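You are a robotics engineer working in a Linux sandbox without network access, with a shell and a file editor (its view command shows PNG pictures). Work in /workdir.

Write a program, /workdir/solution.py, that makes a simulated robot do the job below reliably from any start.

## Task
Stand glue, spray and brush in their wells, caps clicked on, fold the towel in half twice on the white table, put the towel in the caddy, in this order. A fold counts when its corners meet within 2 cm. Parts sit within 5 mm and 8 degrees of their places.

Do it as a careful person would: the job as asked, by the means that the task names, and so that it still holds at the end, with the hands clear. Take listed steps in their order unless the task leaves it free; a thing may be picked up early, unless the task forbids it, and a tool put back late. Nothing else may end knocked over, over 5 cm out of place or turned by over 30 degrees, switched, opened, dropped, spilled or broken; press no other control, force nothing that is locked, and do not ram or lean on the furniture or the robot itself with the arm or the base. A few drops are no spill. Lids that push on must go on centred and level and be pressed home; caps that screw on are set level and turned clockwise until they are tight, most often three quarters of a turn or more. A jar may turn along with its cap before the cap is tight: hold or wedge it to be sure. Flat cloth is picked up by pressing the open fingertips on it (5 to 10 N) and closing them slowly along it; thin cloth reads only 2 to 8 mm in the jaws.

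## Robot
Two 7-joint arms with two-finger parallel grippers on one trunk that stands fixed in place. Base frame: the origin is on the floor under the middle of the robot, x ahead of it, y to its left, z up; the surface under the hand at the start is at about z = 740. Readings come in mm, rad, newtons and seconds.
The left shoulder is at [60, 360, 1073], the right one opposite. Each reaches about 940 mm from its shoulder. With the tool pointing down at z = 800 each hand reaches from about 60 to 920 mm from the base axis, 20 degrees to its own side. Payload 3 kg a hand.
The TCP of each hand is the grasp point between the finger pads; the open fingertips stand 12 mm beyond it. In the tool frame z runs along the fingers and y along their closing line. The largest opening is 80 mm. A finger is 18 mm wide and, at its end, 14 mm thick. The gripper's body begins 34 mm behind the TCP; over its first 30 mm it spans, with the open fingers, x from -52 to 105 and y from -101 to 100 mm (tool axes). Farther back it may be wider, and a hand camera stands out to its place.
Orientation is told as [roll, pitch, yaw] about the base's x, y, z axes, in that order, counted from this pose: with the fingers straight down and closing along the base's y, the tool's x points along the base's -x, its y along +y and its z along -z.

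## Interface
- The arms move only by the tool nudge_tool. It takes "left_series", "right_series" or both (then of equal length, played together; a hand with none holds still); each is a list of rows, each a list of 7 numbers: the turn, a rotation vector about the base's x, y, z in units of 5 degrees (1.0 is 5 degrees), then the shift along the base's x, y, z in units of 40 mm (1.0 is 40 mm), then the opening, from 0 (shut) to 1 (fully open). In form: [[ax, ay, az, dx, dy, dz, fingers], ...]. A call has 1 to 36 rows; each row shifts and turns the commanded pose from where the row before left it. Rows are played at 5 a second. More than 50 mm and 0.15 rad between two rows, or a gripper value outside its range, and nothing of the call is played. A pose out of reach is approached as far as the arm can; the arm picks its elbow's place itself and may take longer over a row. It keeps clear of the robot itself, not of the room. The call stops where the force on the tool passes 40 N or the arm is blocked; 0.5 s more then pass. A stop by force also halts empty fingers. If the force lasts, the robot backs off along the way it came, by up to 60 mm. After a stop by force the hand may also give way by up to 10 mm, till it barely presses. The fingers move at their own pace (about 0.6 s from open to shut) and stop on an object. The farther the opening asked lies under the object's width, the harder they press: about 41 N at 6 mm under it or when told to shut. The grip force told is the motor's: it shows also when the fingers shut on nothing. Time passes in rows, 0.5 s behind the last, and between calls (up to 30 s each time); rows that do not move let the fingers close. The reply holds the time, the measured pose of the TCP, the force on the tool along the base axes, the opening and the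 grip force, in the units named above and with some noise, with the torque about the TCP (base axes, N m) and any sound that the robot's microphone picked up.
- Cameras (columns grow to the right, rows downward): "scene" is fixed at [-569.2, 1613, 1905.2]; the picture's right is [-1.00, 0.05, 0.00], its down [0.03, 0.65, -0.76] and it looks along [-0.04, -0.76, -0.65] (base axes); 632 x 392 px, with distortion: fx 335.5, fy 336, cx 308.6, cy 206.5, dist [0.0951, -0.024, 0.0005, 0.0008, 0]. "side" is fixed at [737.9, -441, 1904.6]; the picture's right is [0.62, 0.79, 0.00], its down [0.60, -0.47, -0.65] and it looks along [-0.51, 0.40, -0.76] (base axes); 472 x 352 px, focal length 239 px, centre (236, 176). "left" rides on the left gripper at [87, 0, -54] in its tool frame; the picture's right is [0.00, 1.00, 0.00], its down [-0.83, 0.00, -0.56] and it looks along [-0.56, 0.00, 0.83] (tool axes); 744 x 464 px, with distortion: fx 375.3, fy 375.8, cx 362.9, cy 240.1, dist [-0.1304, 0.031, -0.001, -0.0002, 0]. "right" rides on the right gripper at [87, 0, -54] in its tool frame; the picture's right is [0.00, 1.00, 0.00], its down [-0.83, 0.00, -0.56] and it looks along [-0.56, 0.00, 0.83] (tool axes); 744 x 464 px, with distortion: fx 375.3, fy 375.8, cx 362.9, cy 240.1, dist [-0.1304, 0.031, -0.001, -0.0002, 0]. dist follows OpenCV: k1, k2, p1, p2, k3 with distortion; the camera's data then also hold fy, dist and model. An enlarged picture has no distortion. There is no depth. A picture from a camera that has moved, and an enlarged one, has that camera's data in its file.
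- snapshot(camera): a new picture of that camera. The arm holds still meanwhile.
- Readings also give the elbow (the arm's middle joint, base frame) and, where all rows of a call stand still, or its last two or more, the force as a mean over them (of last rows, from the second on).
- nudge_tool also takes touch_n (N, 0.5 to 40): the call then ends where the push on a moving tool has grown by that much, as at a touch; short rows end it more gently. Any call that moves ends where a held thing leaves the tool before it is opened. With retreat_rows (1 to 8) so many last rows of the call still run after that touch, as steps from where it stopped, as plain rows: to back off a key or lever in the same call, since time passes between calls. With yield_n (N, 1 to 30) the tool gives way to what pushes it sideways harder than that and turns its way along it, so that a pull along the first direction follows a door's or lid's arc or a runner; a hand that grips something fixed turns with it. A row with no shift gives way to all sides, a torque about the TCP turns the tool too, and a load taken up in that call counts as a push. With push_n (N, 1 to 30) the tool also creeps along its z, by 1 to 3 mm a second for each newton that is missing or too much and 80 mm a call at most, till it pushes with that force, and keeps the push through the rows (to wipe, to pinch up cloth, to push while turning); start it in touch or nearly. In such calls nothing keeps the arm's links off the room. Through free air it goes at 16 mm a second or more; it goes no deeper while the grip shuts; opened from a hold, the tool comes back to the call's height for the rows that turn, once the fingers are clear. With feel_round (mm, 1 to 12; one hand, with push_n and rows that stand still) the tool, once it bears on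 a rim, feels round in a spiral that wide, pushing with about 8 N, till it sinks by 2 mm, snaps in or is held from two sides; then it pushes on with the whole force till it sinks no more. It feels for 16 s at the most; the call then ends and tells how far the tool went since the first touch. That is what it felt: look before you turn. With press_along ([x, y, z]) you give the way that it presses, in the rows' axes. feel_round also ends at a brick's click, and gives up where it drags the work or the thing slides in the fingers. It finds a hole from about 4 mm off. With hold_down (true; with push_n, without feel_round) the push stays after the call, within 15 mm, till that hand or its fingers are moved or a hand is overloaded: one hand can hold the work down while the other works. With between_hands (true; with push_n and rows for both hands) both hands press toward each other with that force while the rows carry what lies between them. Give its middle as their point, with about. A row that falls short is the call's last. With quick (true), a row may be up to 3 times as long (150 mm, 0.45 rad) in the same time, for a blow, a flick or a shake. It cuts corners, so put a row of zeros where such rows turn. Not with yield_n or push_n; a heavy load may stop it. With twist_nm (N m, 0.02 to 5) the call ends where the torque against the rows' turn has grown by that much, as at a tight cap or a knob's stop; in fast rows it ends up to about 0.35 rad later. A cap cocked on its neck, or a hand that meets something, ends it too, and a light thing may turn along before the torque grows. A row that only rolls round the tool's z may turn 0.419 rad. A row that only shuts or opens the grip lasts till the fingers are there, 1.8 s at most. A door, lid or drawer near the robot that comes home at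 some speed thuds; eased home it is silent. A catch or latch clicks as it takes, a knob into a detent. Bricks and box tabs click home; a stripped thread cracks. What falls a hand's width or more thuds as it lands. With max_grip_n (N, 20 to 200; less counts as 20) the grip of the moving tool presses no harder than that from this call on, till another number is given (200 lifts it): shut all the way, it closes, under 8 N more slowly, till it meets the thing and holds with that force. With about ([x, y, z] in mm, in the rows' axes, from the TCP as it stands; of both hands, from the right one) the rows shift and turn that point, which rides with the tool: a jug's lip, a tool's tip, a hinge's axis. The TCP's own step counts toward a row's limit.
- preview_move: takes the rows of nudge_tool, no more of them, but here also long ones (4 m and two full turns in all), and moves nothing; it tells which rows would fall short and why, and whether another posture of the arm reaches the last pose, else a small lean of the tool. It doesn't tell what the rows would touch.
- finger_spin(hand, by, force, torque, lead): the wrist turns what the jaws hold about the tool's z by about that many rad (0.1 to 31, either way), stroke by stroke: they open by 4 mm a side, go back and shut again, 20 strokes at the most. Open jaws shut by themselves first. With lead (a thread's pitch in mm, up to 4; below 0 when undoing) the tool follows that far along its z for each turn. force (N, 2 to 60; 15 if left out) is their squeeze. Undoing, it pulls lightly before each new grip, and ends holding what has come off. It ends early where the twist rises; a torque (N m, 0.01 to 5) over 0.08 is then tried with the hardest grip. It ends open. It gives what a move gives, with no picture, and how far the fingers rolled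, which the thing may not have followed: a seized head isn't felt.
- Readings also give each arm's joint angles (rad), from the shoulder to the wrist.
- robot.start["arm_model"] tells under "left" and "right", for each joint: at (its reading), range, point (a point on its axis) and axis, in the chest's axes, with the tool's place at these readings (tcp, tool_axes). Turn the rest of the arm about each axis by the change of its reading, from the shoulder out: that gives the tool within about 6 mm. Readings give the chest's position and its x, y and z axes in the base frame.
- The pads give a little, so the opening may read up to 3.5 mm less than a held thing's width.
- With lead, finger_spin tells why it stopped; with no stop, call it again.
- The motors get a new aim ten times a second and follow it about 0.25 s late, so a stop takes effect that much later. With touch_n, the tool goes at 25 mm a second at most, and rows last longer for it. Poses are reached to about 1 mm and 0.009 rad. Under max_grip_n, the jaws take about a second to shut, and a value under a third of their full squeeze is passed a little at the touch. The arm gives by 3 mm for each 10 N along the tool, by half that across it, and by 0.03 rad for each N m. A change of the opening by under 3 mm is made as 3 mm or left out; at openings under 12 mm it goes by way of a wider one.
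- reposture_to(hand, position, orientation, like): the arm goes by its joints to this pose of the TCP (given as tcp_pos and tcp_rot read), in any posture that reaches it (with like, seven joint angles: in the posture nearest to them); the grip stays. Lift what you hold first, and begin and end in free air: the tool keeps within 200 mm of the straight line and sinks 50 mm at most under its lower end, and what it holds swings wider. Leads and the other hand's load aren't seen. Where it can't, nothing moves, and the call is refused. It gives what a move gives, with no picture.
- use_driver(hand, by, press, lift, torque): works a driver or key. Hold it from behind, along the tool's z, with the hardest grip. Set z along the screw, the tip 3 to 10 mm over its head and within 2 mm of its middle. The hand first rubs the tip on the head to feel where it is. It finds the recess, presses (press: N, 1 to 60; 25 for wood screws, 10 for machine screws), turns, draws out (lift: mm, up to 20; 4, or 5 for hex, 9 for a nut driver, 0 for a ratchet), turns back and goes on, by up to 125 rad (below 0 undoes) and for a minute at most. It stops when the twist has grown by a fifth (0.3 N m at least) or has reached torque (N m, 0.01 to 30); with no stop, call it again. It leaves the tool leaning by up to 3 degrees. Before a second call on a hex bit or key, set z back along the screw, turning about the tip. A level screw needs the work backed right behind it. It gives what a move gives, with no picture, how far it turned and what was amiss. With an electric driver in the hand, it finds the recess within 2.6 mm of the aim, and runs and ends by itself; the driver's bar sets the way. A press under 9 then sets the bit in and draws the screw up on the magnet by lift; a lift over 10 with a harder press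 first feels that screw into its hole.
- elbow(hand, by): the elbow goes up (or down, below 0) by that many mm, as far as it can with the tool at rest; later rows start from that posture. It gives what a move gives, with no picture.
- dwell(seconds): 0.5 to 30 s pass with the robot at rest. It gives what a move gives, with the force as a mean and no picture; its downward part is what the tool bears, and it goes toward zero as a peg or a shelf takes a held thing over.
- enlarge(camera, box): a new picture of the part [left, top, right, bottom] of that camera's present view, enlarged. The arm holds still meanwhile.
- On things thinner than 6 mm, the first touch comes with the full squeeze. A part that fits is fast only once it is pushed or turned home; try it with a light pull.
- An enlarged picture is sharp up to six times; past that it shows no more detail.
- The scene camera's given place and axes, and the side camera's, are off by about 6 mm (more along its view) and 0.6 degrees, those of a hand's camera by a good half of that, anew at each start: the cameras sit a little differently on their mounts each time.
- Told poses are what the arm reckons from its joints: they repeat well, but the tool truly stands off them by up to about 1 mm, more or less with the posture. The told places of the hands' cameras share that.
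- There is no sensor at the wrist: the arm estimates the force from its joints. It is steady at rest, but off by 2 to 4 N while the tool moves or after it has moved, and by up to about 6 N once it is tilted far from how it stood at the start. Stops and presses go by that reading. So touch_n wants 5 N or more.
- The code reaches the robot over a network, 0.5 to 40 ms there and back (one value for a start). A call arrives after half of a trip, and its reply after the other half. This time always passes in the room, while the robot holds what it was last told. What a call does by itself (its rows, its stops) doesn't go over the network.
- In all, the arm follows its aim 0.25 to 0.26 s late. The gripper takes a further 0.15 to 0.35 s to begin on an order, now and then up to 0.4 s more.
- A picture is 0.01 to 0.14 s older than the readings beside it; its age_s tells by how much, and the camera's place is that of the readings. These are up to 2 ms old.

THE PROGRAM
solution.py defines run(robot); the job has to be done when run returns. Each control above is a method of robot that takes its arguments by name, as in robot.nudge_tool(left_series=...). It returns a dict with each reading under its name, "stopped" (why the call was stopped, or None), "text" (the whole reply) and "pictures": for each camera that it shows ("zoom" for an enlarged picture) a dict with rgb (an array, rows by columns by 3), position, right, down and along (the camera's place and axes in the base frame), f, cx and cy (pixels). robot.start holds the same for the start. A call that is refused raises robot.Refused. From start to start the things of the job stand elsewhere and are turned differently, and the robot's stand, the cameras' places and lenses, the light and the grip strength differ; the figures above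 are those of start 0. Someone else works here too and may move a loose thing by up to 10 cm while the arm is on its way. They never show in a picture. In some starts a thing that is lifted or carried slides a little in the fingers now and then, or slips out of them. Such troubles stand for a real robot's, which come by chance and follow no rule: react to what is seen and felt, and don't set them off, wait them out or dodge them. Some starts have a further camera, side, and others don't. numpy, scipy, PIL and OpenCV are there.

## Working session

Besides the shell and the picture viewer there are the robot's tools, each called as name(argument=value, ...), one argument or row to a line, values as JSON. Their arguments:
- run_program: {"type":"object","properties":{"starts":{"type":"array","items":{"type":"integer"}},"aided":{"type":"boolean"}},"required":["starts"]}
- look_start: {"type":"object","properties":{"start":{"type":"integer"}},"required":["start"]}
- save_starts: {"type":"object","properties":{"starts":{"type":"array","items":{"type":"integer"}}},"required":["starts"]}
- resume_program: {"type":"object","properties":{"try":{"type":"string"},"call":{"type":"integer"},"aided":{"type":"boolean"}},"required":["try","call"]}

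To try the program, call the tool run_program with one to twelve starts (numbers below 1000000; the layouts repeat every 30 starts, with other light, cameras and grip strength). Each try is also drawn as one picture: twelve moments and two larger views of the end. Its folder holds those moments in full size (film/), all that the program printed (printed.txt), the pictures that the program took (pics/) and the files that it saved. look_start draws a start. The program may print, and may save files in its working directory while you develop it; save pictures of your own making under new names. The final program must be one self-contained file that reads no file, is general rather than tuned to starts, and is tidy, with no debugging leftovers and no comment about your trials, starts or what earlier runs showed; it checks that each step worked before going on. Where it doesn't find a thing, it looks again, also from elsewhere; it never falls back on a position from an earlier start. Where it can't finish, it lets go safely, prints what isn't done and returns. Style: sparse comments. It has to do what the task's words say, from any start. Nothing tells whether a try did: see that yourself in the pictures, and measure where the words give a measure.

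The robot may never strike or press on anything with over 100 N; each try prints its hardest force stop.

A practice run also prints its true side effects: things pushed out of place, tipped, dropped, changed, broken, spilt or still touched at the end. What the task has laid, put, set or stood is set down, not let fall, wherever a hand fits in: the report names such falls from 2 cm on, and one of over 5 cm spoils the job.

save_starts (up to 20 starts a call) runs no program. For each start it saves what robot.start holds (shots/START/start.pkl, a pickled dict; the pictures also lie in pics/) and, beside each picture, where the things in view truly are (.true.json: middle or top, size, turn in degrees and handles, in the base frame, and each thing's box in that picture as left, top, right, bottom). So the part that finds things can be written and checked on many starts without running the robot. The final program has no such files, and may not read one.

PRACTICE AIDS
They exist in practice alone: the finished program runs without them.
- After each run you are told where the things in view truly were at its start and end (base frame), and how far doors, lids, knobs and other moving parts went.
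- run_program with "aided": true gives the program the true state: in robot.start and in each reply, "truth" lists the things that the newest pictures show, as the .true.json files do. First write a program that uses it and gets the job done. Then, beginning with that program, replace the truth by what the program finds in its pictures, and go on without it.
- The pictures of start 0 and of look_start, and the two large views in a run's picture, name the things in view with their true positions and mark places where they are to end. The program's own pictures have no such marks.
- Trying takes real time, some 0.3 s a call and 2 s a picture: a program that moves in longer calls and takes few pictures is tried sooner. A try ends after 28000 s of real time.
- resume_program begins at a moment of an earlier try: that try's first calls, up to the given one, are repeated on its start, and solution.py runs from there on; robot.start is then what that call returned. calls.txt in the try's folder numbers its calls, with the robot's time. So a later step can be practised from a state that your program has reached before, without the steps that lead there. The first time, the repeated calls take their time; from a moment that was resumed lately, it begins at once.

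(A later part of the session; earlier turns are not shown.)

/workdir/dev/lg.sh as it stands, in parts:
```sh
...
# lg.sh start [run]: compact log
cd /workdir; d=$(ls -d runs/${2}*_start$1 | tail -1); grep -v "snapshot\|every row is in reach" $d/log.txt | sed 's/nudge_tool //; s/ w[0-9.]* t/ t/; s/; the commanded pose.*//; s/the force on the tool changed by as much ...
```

run_program(
  starts=[78,79,80,81,82,83,84,85,86,87,88,89],
  aided=true,
)

```text
start 78: the program ran to its end; ended at 768 s after 511 calls; force stops 0; side effects: none; picture: runs/122_start78/film.png
truly, at the start (base frame, mm): glue stick middle [571.0, 125.0, 786.0], turned 75.0 degrees; bed spray middle [541.0, 7.0, 792.0], turned 75.0 degrees; nozzle brush middle [670.0, 35.0, 752.0], turned 165.0 degrees; glue cap middle [599.0, -8.0, 757.0], turned 75.0 degrees; spray cap middle [629.0, 110.0, 760.0], turned 75.0 degrees; towel middle [586.0, -318.0, 765.0], its own corners [[542.0, -330.0, 743.0], [612.0, -408.0, 742.0], [523.0, -337.0, 752.0], [606.0, -187.0, 741.0]], 20% lying open; white table top [746.0, -333.0, 740.0], turned -90.0 degrees; caddy top [609.0, 51.0, 744.0], turned 75.0 degrees; caddy middle [580.0, 59.0, 756.0], turned 75.0 degrees; fan carrier middle [736.0, 489.0, 764.0], turned 0.0 degrees
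truly, at the end (base frame, mm): glue stick middle [453.0, 19.0, 786.0], turned 75.0 degrees; bed spray middle [471.0, 87.0, 792.0], turned 75.0 degrees; nozzle brush middle [489.0, 154.0, 795.0], turned -15.0 degrees; glue cap middle [453.0, 19.0, 822.0], turned 75.0 degrees; spray cap middle [471.0, 87.0, 830.0], turned 75.0 degrees; towel middle [595.0, 45.0, 748.0], its own corners [[618.0, -53.0, 752.0], [612.0, -58.0, 749.0], [621.0, -60.0, 749.0], [627.0, -58.0, 748.0]], 27% lying open; white table top [746.0, -333.0, 740.0], turned -90.0 degrees; caddy top [609.0, 51.0, 744.0], turned 75.0 degrees; folded teal t-shirt middle [561.0, -791.0, 771.0], turned -89.0 degrees; folded teal t-shirt middle [569.0, -787.0, 750.0], turned -91.0 degrees

start 79: the program ran to its end; ended at 541 s after 384 calls; force stops 0; side effects: none; picture: runs/122_start79/film.png
truly, at the start (base frame, mm): glue stick middle [444.0, 283.0, 786.0], turned 163.0 degrees; bed spray middle [561.0, 248.0, 792.0], turned 163.0 degrees; nozzle brush middle [538.0, 378.0, 752.0], turned -107.0 degrees; glue cap middle [578.0, 305.0, 757.0], turned 163.0 degrees; spray cap middle [462.0, 340.0, 760.0], turned 163.0 degrees; towel middle [439.0, -152.0, 771.0], its own corners [[402.0, -170.0, 741.0], [477.0, -245.0, 746.0], [393.0, -159.0, 780.0], [476.0, -50.0, 741.0]], 18% lying open; white table top [646.0, -233.0, 740.0], turned -90.0 degrees; caddy top [520.0, 318.0, 744.0], turned 163.0 degrees; caddy middle [511.0, 289.0, 756.0], turned 163.0 degrees; fan carrier middle [636.0, 589.0, 764.0], turned 0.0 degrees
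truly, at the end (base frame, mm): glue stick middle [546.0, 160.0, 786.0], turned 149.0 degrees; bed spray middle [479.0, 180.0, 792.0], turned 165.0 degrees; nozzle brush middle [412.0, 201.0, 795.0], turned 163.0 degrees; glue cap middle [546.0, 160.0, 822.0], turned 164.0 degrees; spray cap middle [479.0, 180.0, 830.0], turned 164.0 degrees; towel middle [529.0, 303.0, 748.0], its own corners [[632.0, 326.0, 754.0], [633.0, 329.0, 757.0], [627.0, 322.0, 758.0], [630.0, 319.0, 754.0]], 27% lying open; white table top [646.0, -233.0, 740.0], turned -90.0 degrees; caddy top [520.0, 318.0, 744.0], turned 163.0 degrees; folded teal t-shirt middle [461.0, -691.0, 771.0], turned -89.0 degrees; folded teal t-shirt middle [469.0, -687.0, 750.0], turned -91.0 degrees; fan carrier middle [636.0, 589.0, 764.0], turned 0.0 degrees; caddy middle [511.0, 289.0, 756.0], turned 163.0 degrees

start 80: the program ran to its end; ended at 1420 s after 834 calls; force stops 0; side effects: none; picture: runs/122_start80/film.png
truly, at the start (base frame, mm): glue stick middle [365.0, 221.0, 786.0], turned -176.0 degrees; bed spray middle [486.0, 229.0, 792.0], turned -176.0 degrees; nozzle brush middle [420.0, 343.0, 752.0], turned -86.0 degrees; glue cap middle [483.0, 289.0, 757.0], turned -176.0 degrees; spray cap middle [361.0, 281.0, 760.0], turned -176.0 degrees; towel middle [458.0, -222.0, 766.0], its own corners [[405.0, -238.0, 744.0], [479.0, -294.0, 742.0], [405.0, -289.0, 783.0], [476.0, -110.0, 741.0]], 20% lying open; white table top [646.0, -233.0, 740.0], turned -90.0 degrees; caddy top [423.0, 280.0, 744.0], turned -176.0 degrees; fan carrier middle [636.0, 589.0, 764.0], turned 0.0 degrees; caddy middle [425.0, 250.0, 756.0], turned -176.0 degrees
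truly, at the end (base frame, mm): glue stick middle [502.0, 142.0, 786.0], turned -176.0 degrees; bed spray middle [433.0, 137.0, 792.0], turned -176.0 degrees; nozzle brush middle [363.0, 134.0, 795.0], turned -177.0 degrees; glue cap middle [502.0, 142.0, 822.0], turned -164.0 degrees; spray cap middle [433.0, 137.0, 830.0], turned 154.0 degrees; towel middle [433.0, 272.0, 748.0], its own corners [[507.0, 348.0, 749.0], [505.0, 335.0, 751.0], [517.0, 336.0, 745.0], [512.0, 346.0, 745.0]], 27% lying open; white table top [646.0, -233.0, 740.0], turned -90.0 degrees; caddy top [423.0, 280.0, 744.0], turned -176.0 degrees; folded teal t-shirt middle [461.0, -691.0, 771.0], turned -89.0 degrees; folded teal t-shirt middle [469.0, -687.0, 750.0], turned -91.0 degrees; fan carrier middle [636.0, 589.0, 764.0], turned 0.0 degrees

start 81: the program ran to its end; ended at 461 s after 337 calls; force stops 0; side effects: none; picture: runs/122_start81/film.png
truly, at the start (base frame, mm): glue stick middle [458.0, 105.0, 786.0], turned -127.0 degrees; bed spray middle [531.0, 203.0, 792.0], turned -127.0 degrees; nozzle brush middle [401.0, 226.0, 752.0], turned -37.0 degrees; glue cap middle [483.0, 239.0, 757.0], turned -127.0 degrees; spray cap middle [410.0, 141.0, 760.0], turned -127.0 degrees; towel middle [437.0, -252.0, 765.0], its own corners [[384.0, -249.0, 747.0], [430.0, -352.0, 750.0], [395.0, -250.0, 803.0], [493.0, -167.0, 741.0]], 21% lying open; white table top [646.0, -233.0, 740.0], turned -90.0 degrees; caddy top [451.0, 188.0, 744.0], turned -127.0 degrees; caddy middle [475.0, 170.0, 756.0], turned -127.0 degrees; fan carrier middle [636.0, 589.0, 764.0], turned 0.0 degrees; winder leaflet middle [935.0, -343.0, 873.0], turned -90.0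 degrees
truly, at the end (base frame, mm): glue stick middle [608.0, 159.0, 786.0], turned -126.0 degrees; bed spray middle [566.0, 104.0, 792.0], turned -142.0 degrees; nozzle brush middle [525.0, 48.0, 795.0], turned 143.0 degrees; glue cap middle [608.0, 159.0, 822.0], turned -112.0 degrees; spray cap middle [566.0, 104.0, 830.0], turned -128.0 degrees; towel middle [450.0, 193.0, 749.0], its own corners [[349.0, 171.0, 745.0], [347.0, 169.0, 754.0], [349.0, 177.0, 757.0], [346.0, 186.0, 745.0]], 26% lying open; white table top [646.0, -233.0, 740.0], turned -90.0 degrees; caddy top [451.0, 188.0, 744.0], turned -127.0 degrees; folded teal t-shirt middle [461.0, -691.0, 771.0], turned -89.0 degrees; folded teal t-shirt middle [470.0, -687.0, 750.0], turned -91.0 degrees; fan carrier middle [636.0, 589.0, 764.0], turned 0.0 degrees

start 82: the program ran to its end; ended at 1490 s after 884 calls; force stops 0; side effects: none; picture: runs/122_start82/film.png
truly, at the start (base frame, mm): glue stick middle [559.0, 316.0, 786.0], turned 84.0 degrees; bed spray middle [546.0, 195.0, 792.0], turned 84.0 degrees; nozzle brush middle [669.0, 242.0, 752.0], turned 174.0 degrees; glue cap middle [606.0, 189.0, 757.0], turned 84.0 degrees; spray cap middle [618.0, 310.0, 760.0], turned 84.0 degrees; towel middle [452.0, -137.0, 764.0], its own corners [[407.0, -148.0, 746.0], [473.0, -219.0, 754.0], [385.0, -176.0, 741.0], [451.0, -22.0, 741.0]], 18% lying open; white table top [646.0, -183.0, 740.0], turned -90.0 degrees; caddy top [607.0, 249.0, 744.0], turned 84.0 degrees; caddy middle [577.0, 252.0, 756.0], turned 84.0 degrees; winder leaflet middle [935.0, -293.0, 873.0], turned -90.0 degrees; fan carrier middle [636.0, 639.0, 764.0], turned 0.0 degrees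; box leaflet middle [935.0, 157.0, 873.0], turned -90.0 degrees
truly, at the end (base frame, mm): glue stick middle [457.0, 195.0, 786.0], turned 84.0 degrees; bed spray middle [464.0, 264.0, 792.0], turned 85.0 degrees; nozzle brush middle [471.0, 336.0, 795.0], turned -6.0 degrees; glue cap middle [457.0, 195.0, 822.0], turned 84.0 degrees; spray cap middle [464.0, 264.0, 830.0], turned 84.0 degrees; towel middle [592.0, 241.0, 750.0], its own corners [[621.0, 144.0, 757.0], [629.0, 153.0, 745.0], [635.0, 148.0, 749.0], [637.0, 152.0, 758.0]], 25% lying open; white table top [646.0, -183.0, 740.0], turned -90.0 degrees; caddy top [607.0, 249.0, 744.0], turned 84.0 degrees; folded teal t-shirt middle [461.0, -641.0, 771.0], turned -89.0 degrees; folded teal t-shirt middle [469.0, -637.0, 750.0], turned -91.0 degrees; fan carrier middle [636.0, 639.0, 764.0], turned 0.0 degrees; caddy middle [577.0, 252.0, 756.0], turned 84.0 degrees

start 83: the program ran to its end; ended at 1416 s after 810 calls; force stops 1, the hardest at 40 N; side effects: none; picture: runs/122_start83/film.png
truly, at the start (base frame, mm): glue stick middle [384.0, 292.0, 786.0], turned 163.0 degrees; bed spray middle [501.0, 256.0, 792.0], turned 163.0 degrees; nozzle brush middle [479.0, 387.0, 752.0], turned -107.0 degrees; glue cap middle [519.0, 314.0, 757.0], turned 163.0 degrees; spray cap middle [402.0, 350.0, 760.0], turned 163.0 degrees; towel middle [434.0, -120.0, 768.0], its own corners [[380.0, -122.0, 741.0], [441.0, -202.0, 759.0], [375.0, -137.0, 803.0], [440.0, 7.0, 741.0]], 21% lying open; white table top [646.0, -134.0, 740.0], turned -90.0 degrees; caddy top [460.0, 327.0, 744.0], turned 163.0 degrees; caddy middle [451.0, 298.0, 756.0], turned 163.0 degrees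; box leaflet middle [935.0, 207.0, 873.0], turned -90.0 degrees; winder leaflet middle [935.0, -243.0, 873.0], turned -90.0 degrees
truly, at the end (base frame, mm): glue stick middle [484.0, 169.0, 786.0], turned 163.0 degrees; bed spray middle [417.0, 190.0, 792.0], turned 163.0 degrees; nozzle brush middle [350.0, 212.0, 795.0], turned 163.0 degrees; glue cap middle [484.0, 169.0, 822.0], turned 164.0 degrees; spray cap middle [417.0, 190.0, 830.0], turned 163.0 degrees; towel middle [568.0, -157.0, 750.0], its own corners [[474.0, -193.0, 762.0], [444.0, -95.0, 756.0], [460.0, -178.0, 742.0], [710.0, -235.0, 763.0]], 40% lying open; white table top [646.0, -134.0, 740.0], turned -90.0 degrees; caddy top [460.0, 327.0, 744.0], turned 163.0 degrees; folded teal t-shirt middle [461.0, -591.0, 771.0], turned -89.0 degrees; folded teal t-shirt middle [469.0, -587.0, 750.0], turned -91.0 degrees; fan carrier middle [636.0, 689.0, 764.0], turned 0.0 degrees; caddy middle [451.0, 298.0, 756.0], turned 163.0 degrees
Not done: folding the towel twice; putting the towel in the caddy (the towel could not be folded evenly).

start 84: the program ran to its end; ended at 707 s after 460 calls; force stops 0; side effects: none; picture: runs/122_start84/film.png
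truly, at the start (base frame, mm): glue stick middle [538.0, 121.0, 786.0], turned -20.0 degrees; bed spray middle [423.0, 162.0, 792.0], turned -20.0 degrees; nozzle brush middle [439.0, 31.0, 752.0], turned 70.0 degrees; glue cap middle [403.0, 106.0, 757.0], turned -20.0 degrees; spray cap middle [517.0, 64.0, 760.0], turned -20.0 degrees; towel middle [457.0, -262.0, 765.0], its own corners [[417.0, -278.0, 742.0], [486.0, -343.0, 744.0], [401.0, -327.0, 741.0], [453.0, -149.0, 741.0]], 17% lying open; white table top [646.0, -283.0, 740.0], turned -90.0 degrees; caddy top [461.0, 90.0, 744.0], turned -20.0 degrees; caddy middle [471.0, 118.0, 756.0], turned -20.0 degrees; winder leaflet middle [935.0, -393.0, 873.0], turned -90.0 degrees; fan carrier middle [636.0, 539.0, 764.0], turned 0.0 degrees
truly, at the end (base frame, mm): glue stick middle [443.0, 249.0, 786.0], turned -21.0 degrees; bed spray middle [509.0, 225.0, 792.0], turned -20.0 degrees; nozzle brush middle [576.0, 201.0, 795.0], turned 160.0 degrees; glue cap middle [443.0, 249.0, 822.0], turned -21.0 degrees; spray cap middle [509.0, 225.0, 830.0], turned -19.0 degrees; towel middle [451.0, 79.0, 749.0], its own corners [[492.0, -14.0, 756.0], [496.0, -9.0, 748.0], [486.0, -25.0, 754.0], [474.0, -22.0, 753.0]], 26% lying open; white table top [646.0, -283.0, 740.0], turned -90.0 degrees; caddy top [461.0, 90.0, 744.0], turned -20.0 degrees; folded teal t-shirt middle [461.0, -741.0, 771.0], turned -89.0 degrees; folded teal t-shirt middle [470.0, -737.0, 750.0], turned -91.0 degrees; fan carrier middle [636.0, 539.0, 764.0], turned 0.0 degrees
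Not done: putting the towel in the caddy (its folds have shifted).

start 85: the program ran to its end; ended at 718 s after 479 calls; force stops 0; side effects: none; picture: runs/122_start85/film.png
truly, at the start (base frame, mm): glue stick middle [488.0, 141.0, 786.0], turned -99.0 degrees; bed spray middle [507.0, 261.0, 792.0], turned -99.0 degrees; nozzle brush middle [381.0, 221.0, 752.0], turned -9.0 degrees; glue cap middle [448.0, 271.0, 757.0], turned -99.0 degrees; spray cap middle [429.0, 150.0, 760.0], turned -99.0 degrees; towel middle [466.0, -269.0, 766.0], its own corners [[411.0, -282.0, 751.0], [486.0, -359.0, 741.0], [409.0, -321.0, 782.0], [427.0, -164.0, 741.0]], 20% lying open; white table top [646.0, -233.0, 740.0], turned -90.0 degrees; caddy top [443.0, 211.0, 744.0], turned -99.0 degrees; caddy middle [473.0, 206.0, 756.0], turned -99.0 degrees; fan carrier middle [636.0, 589.0, 764.0], turned 0.0 degrees
truly, at the end (base frame, mm): glue stick middle [596.0, 258.0, 786.0], turned -99.0 degrees; bed spray middle [584.0, 189.0, 792.0], turned -99.0 degrees; nozzle brush middle [573.0, 120.0, 795.0], turned 170.0 degrees; glue cap middle [596.0, 258.0, 822.0], turned -98.0 degrees; spray cap middle [584.0, 189.0, 830.0], turned -98.0 degrees; towel middle [439.0, 211.0, 750.0], its own corners [[362.0, 135.0, 748.0], [351.0, 153.0, 751.0], [366.0, 147.0, 759.0], [368.0, 135.0, 752.0]], 26% lying open; white table top [646.0, -233.0, 740.0], turned -90.0 degrees; caddy top [443.0, 211.0, 744.0], turned -99.0 degrees; folded teal t-shirt middle [461.0, -691.0, 771.0], turned -89.0 degrees; folded teal t-shirt middle [470.0, -687.0, 750.0], turned -91.0 degrees; fan carrier middle [636.0, 589.0, 764.0], turned 0.0 degrees

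start 86: the program ran to its end; ended at 1421 s after 822 calls; force stops 0; side effects: none; picture: runs/122_start86/film.png
truly, at the start (base frame, mm): glue stick middle [614.0, 72.0, 786.0], turned -96.0 degrees; bed spray middle [627.0, 193.0, 792.0], turned -96.0 degrees; nozzle brush middle [503.0, 146.0, 752.0], turned -6.0 degrees; glue cap middle [567.0, 200.0, 757.0], turned -96.0 degrees; spray cap middle [555.0, 78.0, 760.0], turned -96.0 degrees; towel middle [566.0, -277.0, 763.0], its own corners [[524.0, -285.0, 741.0], [559.0, -379.0, 760.0], [562.0, -264.0, 796.0], [620.0, -171.0, 741.0]], 24% lying open; white table top [746.0, -283.0, 740.0], turned -90.0 degrees; caddy top [566.0, 139.0, 744.0], turned -96.0 degrees; caddy middle [596.0, 136.0, 756.0], turned -96.0 degrees; fan carrier middle [736.0, 539.0, 764.0], turned 0.0 degrees
truly, at the end (base frame, mm): glue stick middle [716.0, 194.0, 786.0], turned -96.0 degrees; bed spray middle [709.0, 124.0, 792.0], turned -96.0 degrees; nozzle brush middle [701.0, 56.0, 795.0], turned -169.0 degrees; glue cap middle [716.0, 194.0, 822.0], turned -96.0 degrees; spray cap middle [709.0, 124.0, 830.0], turned -97.0 degrees; towel middle [659.0, -255.0, 747.0], its own corners [[562.0, -61.0, 748.0], [647.0, -225.0, 741.0], [731.0, -448.0, 765.0], [582.0, -216.0, 743.0]], 40% lying open; white table top [746.0, -283.0, 740.0], turned -90.0 degrees; caddy top [566.0, 139.0, 744.0], turned -96.0 degrees; folded teal t-shirt middle [561.0, -741.0, 771.0], turned -89.0 degrees; folded teal t-shirt middle [570.0, -737.0, 750.0], turned -91.0 degrees
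Not done: folding the towel twice; putting the towel in the caddy (the towel could not be folded evenly).

start 87: the program ran to its end; ended at 708 s after 488 calls; force stops 0; side effects: none; picture: runs/122_start87/film.png
truly, at the start (base frame, mm): glue stick middle [562.0, 199.0, 786.0], turned 104.0 degrees; bed spray middle [591.0, 81.0, 792.0], turned 104.0 degrees; nozzle brush middle [691.0, 167.0, 752.0], turned -166.0 degrees; glue cap middle [649.0, 95.0, 757.0], turned 104.0 degrees; spray cap middle [620.0, 214.0, 760.0], turned 104.0 degrees; towel middle [446.0, -291.0, 770.0], its own corners [[398.0, -308.0, 746.0], [449.0, -404.0, 741.0], [388.0, -350.0, 753.0], [472.0, -174.0, 741.0]], 18% lying open; white table top [646.0, -333.0, 740.0], turned -90.0 degrees; caddy top [630.0, 152.0, 744.0], turned 104.0 degrees; caddy middle [601.0, 145.0, 756.0], turned 104.0 degrees; winder leaflet middle [935.0, -443.0, 873.0], turned -90.0 degrees; fan carrier middle [636.0, 489.0, 764.0], turned 0.0 degrees; box leaflet middle [935.0, 7.0, 873.0], turned -90.0 degrees
truly, at the end (base frame, mm): glue stick middle [508.0, 51.0, 786.0], turned 104.0 degrees; bed spray middle [491.0, 119.0, 792.0], turned 104.0 degrees; nozzle brush middle [474.0, 185.0, 795.0], turned -75.0 degrees; glue cap middle [508.0, 51.0, 822.0], turned 103.0 degrees; spray cap middle [491.0, 119.0, 830.0], turned 104.0 degrees; towel middle [627.0, 141.0, 748.0], its own corners [[703.0, 71.0, 758.0], [705.0, 76.0, 749.0], [706.0, 70.0, 748.0], [703.0, 71.0, 745.0]], 25% lying open; white table top [646.0, -333.0, 740.0], turned -90.0 degrees; caddy top [630.0, 152.0, 744.0], turned 104.0 degrees; folded teal t-shirt middle [461.0, -791.0, 771.0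], turned -89.0 degrees; folded teal t-shirt middle [470.0, -787.0, 750.0], turned -91.0 degrees; fan carrier middle [636.0, 489.0, 764.0], turned 0.0 degrees

start 88: the program ran to its end; ended at 1044 s after 661 calls; force stops 0; side effects: none; picture: runs/122_start88/film.png
truly, at the start (base frame, mm): glue stick middle [544.0, 253.0, 786.0], turned 137.0 degrees; bed spray middle [633.0, 170.0, 792.0], turned 137.0 degrees; nozzle brush middle [670.0, 297.0, 752.0], turned -133.0 degrees; glue cap middle [674.0, 214.0, 757.0], turned 137.0 degrees; spray cap middle [585.0, 297.0, 760.0], turned 137.0 degrees; towel middle [518.0, -308.0, 765.0], its own corners [[481.0, -330.0, 741.0], [564.0, -408.0, 741.0], [472.0, -367.0, 788.0], [509.0, -162.0, 741.0]], 24% lying open; white table top [696.0, -283.0, 740.0], turned -90.0 degrees; caddy top [626.0, 251.0, 744.0], turned 137.0 degrees; caddy middle [606.0, 229.0, 756.0], turned 137.0 degrees; fan carrier middle [686.0, 539.0, 764.0], turned 0.0 degrees
truly, at the end (base frame, mm): glue stick middle [579.0, 99.0, 786.0], turned 136.0 degrees; bed spray middle [528.0, 148.0, 792.0], turned 128.0 degrees; nozzle brush middle [477.0, 194.0, 795.0], turned -42.0 degrees; glue cap middle [579.0, 99.0, 822.0], turned 136.0 degrees; spray cap middle [528.0, 148.0, 830.0], turned 137.0 degrees; towel middle [633.0, 240.0, 749.0], its own corners [[734.0, 226.0, 756.0], [736.0, 229.0, 756.0], [740.0, 231.0, 748.0], [735.0, 218.0, 749.0]], 25% lying open; white table top [696.0, -283.0, 740.0], turned -90.0 degrees; caddy top [626.0, 251.0, 744.0], turned 137.0 degrees; folded teal t-shirt middle [511.0, -741.0, 771.0], turned -89.0 degrees; folded teal t-shirt middle [520.0, -737.0, 750.0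], turned -91.0 degrees; fan carrier middle [686.0, 539.0, 764.0], turned 0.0 degrees

start 89: the program ran to its end; ended at 447 s after 336 calls; force stops 0; side effects: none; picture: runs/122_start89/film.png
truly, at the start (base frame, mm): glue stick middle [438.0, 171.0, 786.0], turned 155.0 degrees; bed spray middle [549.0, 120.0, 792.0], turned 155.0 degrees; nozzle brush middle [544.0, 252.0, 752.0], turned -115.0 degrees; glue cap middle [574.0, 175.0, 757.0], turned 155.0 degrees; spray cap middle [463.0, 226.0, 760.0], turned 155.0 degrees; towel middle [450.0, -352.0, 766.0], its own corners [[404.0, -378.0, 741.0], [497.0, -454.0, 752.0], [414.0, -400.0, 792.0], [424.0, -220.0, 741.0]], 23% lying open; white table top [646.0, -333.0, 740.0], turned -90.0 degrees; caddy top [517.0, 195.0, 744.0], turned 155.0 degrees; caddy middle [505.0, 168.0, 756.0], turned 155.0 degrees; fan carrier middle [636.0, 489.0, 764.0], turned 0.0 degrees
truly, at the end (base frame, mm): glue stick middle [522.0, 37.0, 786.0], turned 141.0 degrees; bed spray middle [457.0, 66.0, 792.0], turned 155.0 degrees; nozzle brush middle [395.0, 95.0, 795.0], turned 155.0 degrees; glue cap middle [522.0, 37.0, 822.0], turned 156.0 degrees; spray cap middle [457.0, 66.0, 830.0], turned 155.0 degrees; towel middle [517.0, 187.0, 749.0], its own corners [[619.0, 212.0, 749.0], [619.0, 209.0, 750.0], [623.0, 203.0, 745.0], [622.0, 207.0, 748.0]], 25% lying open; white table top [646.0, -333.0, 740.0], turned -90.0 degrees; caddy top [517.0, 195.0, 744.0], turned 155.0 degrees; folded teal t-shirt middle [461.0, -791.0, 771.0], turned -89.0 degrees; folded teal t-shirt middle [470.0, -787.0, 750.0], turned -91.0 degrees; fan carrier middle [636.0, 489.0, 764.0], turned 0.0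 degrees
```

```bash
cd /workdir; for s in 78 79 80 81 82 83 84 85 86 87 88 89; do echo == $s; grep -E "^(STOWED|FLAT|STRIP|FOLDED 1|REL PACK|REL nipped|REL dragged|REL look|IN TRAY|EVEN|CRASH|FAILED|NOTE mishap|TAKE)" runs/122_start$s/log.txt | sed 's/np.float64//g' | awk '/^TAKE/{sub(/\[\[.*\]\]/,"")} /^FOLDED 1/{print $1,$2,$6,$7,$8,$9; next} {print}' | cut -c1-130; done
```

```text
== 78
STOWED at call 179 185.4
FLAT at call 263 356.9
STRIP top-bottom [[-2, -5, 8], [2, -6, 0]]
FOLDED 1 True True [159. 323.]
TAKE up  [3.0, 4.2] [-1, 0]
TAKE again  [3.4, 4.2] [0, -2]
REL PACKET spread 14 / 14 [[-4, -1, 3], [10, 1, 1], [2, 5, 2], [-2, -2, 6]] [30.4, 30.0]
EVEN [161.5 163.5] 10 1.6 slack 0.9
FLAT at call 403 608.9
STRIP top-bottom [[1, -2, 7], [3, 2, 2]]
FOLDED 1 True True [160. 319.]
TAKE up  [4.2, 4.2] [0, 1]
TAKE again  [4.2, 4.2] [-2, 2]
REL PACKET spread 13 / 13 [[2, 2, 4], [6, -2, 1], [-2, 2, 2], [-7, -2, 2]] [30.0, 30.0]
EVEN [161.5 162.9] 0 1.6 slack 1.7
REL look spread 13 / 13 [[2, 2, 4], [6, -2, 1], [-2, 2, 2], [-7, -2, 2]] [80.2, 80.2]
REL look spread 13 / 13 [[0, 2, 4], [-2, 6, 1], [0, -2, 2], [7, -2, 2]] [80.2, 80.2]
REL nipped spread 13 / 14 [[0, 3, 5], [-2, 5, 1], [0, -3, 2], [8, -4, 3]] [4.2, 80.2]
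REL dragged spread 15 / 15 [[-2, 5, 13], [-8, 0, 10], [2, -2, 11], [8, 0, 10]] [4.2, 80.2]
REL look spread 15 / 15 [[-2, 5, 12], [-8, 0, 9], [2, -2, 9], [8, 0, 8]] [80.2, 80.2]
IN TRAY [162. 167.] 0.26 [10.  6.  6. 12.] 758.2
== 79
STOWED at call 182 191.2
FLAT at call 278 386.7
STRIP top-bottom [[1, -3, 1], [2, -2, 4]]
FOLDED 1 True True [158. 321.]
TAKE up  [3.0, 3.9] [0, 0]
TAKE again  [3.6, 4.0] [1, -1]
REL PACKET spread 13 / 14 [[-1, 0, 1], [-4, 0, 6], [1, 2, 10], [9, -3, 2]] [29.5, 30.0]
EVEN [160.3 161.8] 7 1.8 slack 0.9
REL look spread 13 / 14 [[-1, 0, 1], [-4, 0, 6], [1, 2, 10], [9, -3, 2]] [80.0, 80.0]
REL look spread 14 / 14 [[1, 0, 1], [4, 0, 6], [-1, 0, 10], [-7, 8, 2]] [80.0, 80.0]
REL nipped spread 12 / 13 [[1, -1, 2], [4, -1, 6], [-1, 1, 10], [-6, 6, 2]] [4.0, 80.0]
REL dragged spread 10 / 11 [[2, 2, 15], [2, 4, 17], [-6, -2, 20], [-2, -6, 15]] [4.0, 80.0]
REL look spread 10 / 11 [[1, 2, 14], [2, 5, 17], [-4, -2, 18], [-1, -5, 14]] [80.0, 80.0]
IN TRAY [160. 164.] 0.255 [10.  9.  2.  5.] 534.4
== 80
STOWED at call 206 211.5
FLAT at call 258 316.6
STRIP top-bottom [[1, -1, 1], [2, 4, 2]]
FOLDED 1 True True [159. 318.]
NOTE mishap the right hand was stopped on its way: out of reach
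NOTE mishap the right hand was stopped on its way: out of reach
FLAT at call 729 1257.4
STRIP top-bottom [[4, 4, 7], [2, 7, 2]]
FOLDED 1 True True [159. 322.]
TAKE up  [4.1, 4.4] [-3, 2]
TAKE again  [4.4, 4.4] [-3, -1]
REL PACKET spread 17 / 17 [[-7, -2, 2], [2, -2, 6], [8, 6, 1], [-2, 2, 1]] [30.3, 30.3]
EVEN [161.3 163.2] 0 1.6 slack 3.8
REL look spread 17 / 17 [[-7, -2, 2], [2, -2, 6], [8, 6, 1], [-2, 2, 1]] [79.9, 79.9]
REL look spread 16 / 16 [[6, 1, 3], [-2, 4, 6], [-10, -4, 1], [2, -1, 1]] [79.9, 79.9]
REL nipped spread 17 / 17 [[6, 2, 3], [-2, 4, 6], [-9, -5, 1], [2, -2, 1]] [4.1, 79.9]
REL dragged spread 15 / 16 [[-2, 6, 9], [-6, -7, 11], [8, -5, 5], [2, 5, 5]] [3.1, 79.9]
REL look spread 16 / 16 [[-2, 7, 9], [-4, -6, 11], [8, -5, 5], [2, 5, 5]] [79.6, 79.9]
IN TRAY [165. 166.] 0.255 [14.  9.  8. 12.] 1413.8
== 81
STOWED at call 179 190.3
FLAT at call 226 285.6
STRIP top-bottom [[-2, -1, 2], [1, 2, 5]]
FOLDED 1 True True [159. 318.]
TAKE up  [3.0, 3.9] [0, -2]
TAKE again  [3.6, 3.9] [-1, 0]
REL PACKET spread 16 / 17 [[-1, -2, 1], [-4, 2, 7], [1, 4, 10], [11, -2, 1]] [30.6, 30.0]
EVEN [161.9 162.9] 6 1.8 slack 0.6
REL look spread 16 / 17 [[-1, -2, 1], [-4, 2, 7], [1, 4, 10], [11, -2, 1]] [79.8, 80.1]
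REL look spread 15 / 16 [[2, 2, 1], [4, -2, 8], [-2, -2, 10], [-10, 6, 1]] [79.8, 80.1]
REL nipped spread 14 / 16 [[2, 0, 1], [4, -2, 8], [-2, 0, 12], [-9, 4, 1]] [4.5, 80.1]
REL dragged spread 17 / 20 [[1, -2, 5], [-1, -4, 15], [4, 2, 17], [-2, 12, 5]] [4.2, 80.1]
REL look spread 17 / 19 [[1, -3, 5], [-1, -5, 14], [1, 3, 17], [-2, 12, 5]] [79.8, 80.1]
IN TRAY [159. 169.] 0.253 [10. 15.  8.  5.] 453.6
== 82
STOWED at call 202 209.2
FLAT at call 447 693.0
STRIP top-bottom [[1, 6, 1], [0, 4, 6]]
FOLDED 1 True True [159. 322.]
TAKE up  [3.8, 4.2] [2, -1]
TAKE again  [4.2, 4.2] [-1, -1]
REL PACKET spread 17 / 18 [[10, 7, 4], [-2, -3, 1], [-6, 0, 7], [2, 0, 12]] [29.7, 30.1]
EVEN [161.3 163.8] 17 2.4 slack 1.9
FLAT at call 778 1322.7
STRIP top-bottom [[2, 5, 0], [3, 4, 2]]
FOLDED 1 True True [159. 322.]
TAKE up  [5.2, 4.2] [1, 1]
TAKE again  [4.5, 4.2] [0, -1]
REL PACKET spread 11 / 13 [[6, 5, 7], [1, -5, 1], [-4, 0, 1], [-1, 0, 12]] [30.4, 30.1]
EVEN [160.4 161.9] 11 2.2 slack 4.0
REL look spread 11 / 13 [[6, 5, 7], [1, -5, 1], [-4, 0, 1], [-1, 0, 12]] [79.4, 80.1]
REL look spread 13 / 14 [[-12, 0, 7], [0, 2, 1], [0, -4, 1], [0, 0, 10]] [79.4, 80.1]
REL nipped spread 11 / 13 [[-11, 0, 7], [0, 2, 1], [0, -3, 1], [0, 0, 11]] [4.5, 80.1]
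REL dragged spread 18 / 18 [[-10, -8, 18], [-2, 0, 5], [2, 0, 8], [4, 4, 16]] [4.2, 80.1]
REL look spread 18 / 18 [[-11, -6, 17], [-3, 3, 5], [3, -2, 9], [5, 2, 18]] [80.1, 80.1]
IN TRAY [164. 165.] 0.251 [ 9. 14. 11. 14.] 1482.5
== 83
STOWED at call 176 182.8
FLAT at call 276 392.9
STRIP top-bottom [[1, -8, 5], [4, -10, 8]]
FOLDED 1 True True [158. 324.]
TAKE up  [2.1, 1.8] [2, 0]
TAKE again  [2.4, 1.8] [2, 1]
REL PACKET spread 252 / 252 [[45, 106, 12], [-43, -96, 3], [-55, -125, 5], [43, 96, 2]] [30.4, 29.7]
FLAT at call 413 650.8
STRIP top-bottom [[2, 3, 1], [20, 14, 9]]
FOLDED 1 True True [159. 320.]
TAKE up  [5.9, 3.8] [1, 0]
TAKE again  [4.2, 3.8] [2, 0]
REL PACKET spread 28 / 33 [[8, 3, 1], [-2, -1, 1], [-6, 1, 7], [2, -24, 19]] [29.7, 30.1]
EVEN [160.9 161.9] 0 6.5 slack 1.8
FLAT at call 620 1052.3
STRIP top-bottom [[0, 5, 1], [4, 10, 9]]
FOLDED 1 True True [159. 322.]
TAKE up  [4.2, 3.8] [0, -2]
TAKE again  [4.2, 3.8] [0, -1]
REL PACKET spread 12 / 16 [[8, 3, 1], [-2, -1, 1], [-4, 1, 2], [2, -5, 14]] [30.1, 30.1]
EVEN [160.5 161.4] 13 1.9 slack 3.2
FLAT at call 772 1337.4
STRIP top-bottom [[0, -12, -1], [15, -14, 14]]
FOLDED 1 True True [160. 322.]
FAILED the towel could not be folded evenly
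== 84
STOWED at call 177 182.4
FLAT at call 351 535.7
STRIP top-bottom [[20, -6, 2], [3, -3, 1]]
FOLDED 1 True True [157. 322.]
TAKE up  [3.1, 4.0] [-1, 1]
TAKE again  [3.8, 4.0] [-1, 0]
REL PACKET spread 22 / 22 [[-2, 1, 12], [-2, -12, 3], [2, 5, 2], [18, -1, 1]] [29.8, 30.1]
EVEN [160.4 164.3] 0 2.0 slack 1.5
REL look spread 22 / 22 [[-2, 1, 12], [-2, -12, 3], [2, 5, 2], [18, -1, 1]] [80.0, 79.7]
REL look spread 23 / 23 [[2, -3, 11], [6, 9, 2], [-2, -7, 2], [-16, 3, 3]] [80.0, 79.7]
REL nipped spread 23 / 23 [[0, -1, 13], [6, 8, 2], [0, -8, 3], [-16, 1, 3]] [4.2, 79.7]
REL dragged spread 26 / 26 [[2, 6, 15], [6, 8, 8], [-2, -8, 14], [-16, -6, 13]] [4.2, 79.7]
REL look spread 26 / 26 [[3, 4, 16], [7, 9, 8], [-3, -7, 14], [-15, -4, 13]] [79.4, 79.7]
IN TRAY [165. 176.] 0.258 [ 9.  4. 16. 23.] 699.8
FAILED its folds have shifted
== 85
STOWED at call 179 189.4
FLAT at call 272 377.7
STRIP top-bottom [[-3, -8, 4], [4, -6, 7]]
FOLDED 1 True True [159. 322.]
TAKE up  [2.8, 4.1] [-1, 0]
TAKE again  [3.6, 4.1] [-2, 1]
REL PACKET spread 13 / 16 [[-6, -4, 2], [6, -6, 1], [2, 6, 10], [-2, 4, 5]] [29.5, 30.0]
EVEN [163.  163.8] 18 1.8 slack 0.9
FLAT at call 366 542.9
STRIP top-bottom [[0, -9, 2], [2, -4, 8]]
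FOLDED 1 True True [159. 324.]
TAKE up  [3.6, 4.2] [-1, 0]
TAKE again  [3.6, 4.2] [0, 0]
REL PACKET spread 20 / 20 [[-4, 0, 5], [16, 0, 6], [4, 4, 14], [-4, -2, 9]] [29.7, 30.0]
EVEN [160.2 163.4] 9 1.9 slack 1.5
REL look spread 20 / 20 [[-4, 0, 5], [16, 0, 6], [4, 4, 14], [-4, -2, 9]] [79.9, 79.8]
REL look spread 21 / 21 [[4, 2, 5], [-16, -2, 5], [-4, -3, 14], [4, 6, 9]] [79.9, 79.8]
REL nipped spread 21 / 21 [[5, 2, 4], [-14, -2, 5], [-5, -2, 14], [5, 6, 8]] [4.3, 79.8]
REL dragged spread 25 / 25 [[-2, -6, 9], [-14, 11, 11], [2, 6, 20], [4, -6, 12]] [3.9, 79.8]
REL look spread 25 / 25 [[-2, -6, 8], [-13, 12, 11], [2, 6, 19], [4, -6, 12]] [79.9, 79.8]
IN TRAY [169. 170.] 0.267 [14. 16.  9. 12.] 711.4
== 86
STOWED at call 181 198.0
FLAT at call 229 287.6
STRIP top-bottom [[0, -4, 2], [2, -5, 5]]
FOLDED 1 True True [159. 319.]
TAKE up  [2.2, 3.8] [-1, 0]
TAKE again  [3.4, 3.9] [-1, 0]
REL PACKET spread 26 / 26 [[-6, 3, 1], [-12, -9, 7], [8, 9, 9], [6, -3, 1]] [30.4, 29.8]
FLAT at call 514 838.5
STRIP top-bottom [[2, -1, 2], [10, 8, 12]]
FOLDED 1 True True [159. 320.]
TAKE up  [2.9, 3.9] [-1, 0]
TAKE again  [3.9, 3.9] [-1, 1]
REL PACKET spread 14 / 22 [[-2, 10, 8], [-8, 2, 1], [2, -2, 2], [4, -2, 18]] [30.0, 30.0]
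EVEN [162.3 165.4] 0 5.6 slack 2.4
FLAT at call 653 1096.5
STRIP top-bottom [[1, -16, 2], [3, -6, 9]]
FOLDED 1 True True [159. 325.]
TAKE up  [2.2, 4.0] [0, 0]
TAKE again  [3.8, 4.0] [-1, -1]
REL PACKET spread 40 / 41 [[6, 15, 15], [19, -23, 8], [-6, 6, 8], [-10, -6, 13]] [29.8, 30.1]
EVEN [165.6 166.9] 17 2.0 slack 3.3
NOTE mishap the towel could not be spread out
FAILED the towel could not be folded evenly
== 87
STOWED at call 178 178.5
FLAT at call 264 339.1
STRIP top-bottom [[0, -4, 2], [2, 3, 5]]
FOLDED 1 True True [159. 321.]
TAKE up  [4.2, 3.9] [0, -1]
TAKE again  [4.2, 3.9] [-3, -1]
REL PACKET spread 14 / 15 [[-4, 0, 2], [0, -4, 9], [10, 3, 1], [0, 0, 1]] [30.3, 30.1]
EVEN [161.1 161.3] 0 3.6 slack 0.8
FLAT at call 376 539.5
STRIP top-bottom [[3, -8, 7], [-1, -9, 6]]
FOLDED 1 True True [160. 323.]
TAKE up  [4.1, 4.1] [-2, -1]
TAKE again  [4.2, 4.1] [-1, -1]
REL PACKET spread 14 / 19 [[0, 5, 14], [0, -3, 5], [0, 3, 5], [0, -9, 1]] [29.6, 29.9]
EVEN [161.9 162.7] 0 1.8 slack 1.5
REL look spread 14 / 19 [[0, 5, 14], [0, -3, 5], [0, 3, 5], [0, -9, 1]] [80.1, 79.9]
REL look spread 12 / 17 [[-4, 0, 13], [3, 0, 5], [-3, -1, 4], [8, 1, 1]] [80.1, 79.9]
REL nipped spread 11 / 16 [[-3, 1, 14], [3, 0, 5], [-4, -2, 4], [7, 0, 1]] [3.7, 79.9]
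REL dragged spread 6 / 15 [[-2, 1, 20], [1, 4, 10], [2, -2, 10], [-1, -1, 5]] [3.7, 79.9]
REL look spread 6 / 13 [[-1, 0, 18], [1, 5, 9], [2, -1, 8], [-1, 0, 5]] [80.1, 79.9]
IN TRAY [162. 163.] 0.248 [16.  6.  5.  9.] 699.5
== 88
STOWED at call 212 213.8
FLAT at call 279 355.6
STRIP top-bottom [[2, 0, 8], [0, -1, 10]]
FOLDED 1 True True [160. 320.]
FLAT at call 381 551.2
STRIP top-bottom [[0, 3, 7], [8, 7, 2]]
FOLDED 1 True True [159. 320.]
TAKE up  [3.7, 4.1] [0, 2]
TAKE again  [4.4, 4.1] [1, 1]
REL PACKET spread 15 / 16 [[8, 6, 1], [2, -8, 6], [-6, 0, 4], [-2, 0, 1]] [30.3, 29.9]
EVEN [161.7 165.5] 16 2.1 slack 1.4
FLAT at call 554 883.0
STRIP top-bottom [[-2, -7, 2], [1, -5, -1]]
FOLDED 1 True True [161. 320.]
TAKE up  [3.1, 4.1] [-1, 0]
TAKE again  [3.4, 4.1] [0, 0]
REL PACKET spread 17 / 17 [[2, 4, 11], [-2, 0, 10], [-8, 0, 1], [10, -2, 2]] [30.3, 30.3]
EVEN [160.2 163.2] 10 1.6 slack 2.5
REL look spread 17 / 17 [[2, 4, 11], [-2, 0, 10], [-8, 0, 1], [10, -2, 2]] [79.9, 79.9]
REL look spread 17 / 17 [[-2, 0, 12], [2, 0, 10], [6, -4, 1], [-4, 10, 3]] [79.9, 79.9]
REL nipped spread 17 / 17 [[-2, 1, 12], [2, -1, 11], [4, -6, 2], [-6, 7, 4]] [3.7, 79.9]
REL dragged spread 14 / 14 [[-5, -1, 17], [0, 1, 17], [5, 3, 9], [0, -10, 9]] [3.4, 79.9]
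REL look spread 14 / 14 [[-2, -2, 16], [0, 2, 16], [4, 4, 8], [0, -10, 9]] [79.9, 79.9]
IN TRAY [161. 162.] 0.247 [15. 13.  7.  6.] 1037.0
== 89
STOWED at call 178 182.3
FLAT at call 230 282.8
STRIP top-bottom [[-2, -1, 6], [1, 0, 2]]
FOLDED 1 True True [160. 319.]
TAKE up  [4.0, 4.2] [-2, 1]
TAKE again  [4.4, 4.2] [0, 1]
REL PACKET spread 15 / 15 [[-6, -2, 3], [-2, -2, 5], [8, 4, 1], [2, 2, 3]] [30.4, 30.1]
EVEN [161.5 163.3] 0 1.3 slack 0.6
REL look spread 15 / 15 [[-6, -2, 3], [-2, -2, 5], [8, 4, 1], [2, 2, 3]] [80.1, 80.1]
REL look spread 15 / 15 [[6, -1, 3], [2, 0, 5], [-9, 1, 1], [-2, 0, 2]] [80.1, 80.1]
REL nipped spread 12 / 13 [[4, 0, 5], [2, 2, 6], [-8, 0, 1], [-2, 0, 4]] [3.3, 80.1]
REL dragged spread 11 / 12 [[-2, 4, 9], [-2, 0, 10], [4, -6, 5], [2, 0, 9]] [3.3, 80.1]
REL look spread 10 / 11 [[-2, 4, 9], [-2, 1, 10], [2, -5, 5], [2, -1, 8]] [80.1, 80.1]
IN TRAY [160. 164.] 0.247 [23.  4.  5.  7.] 439.8
```

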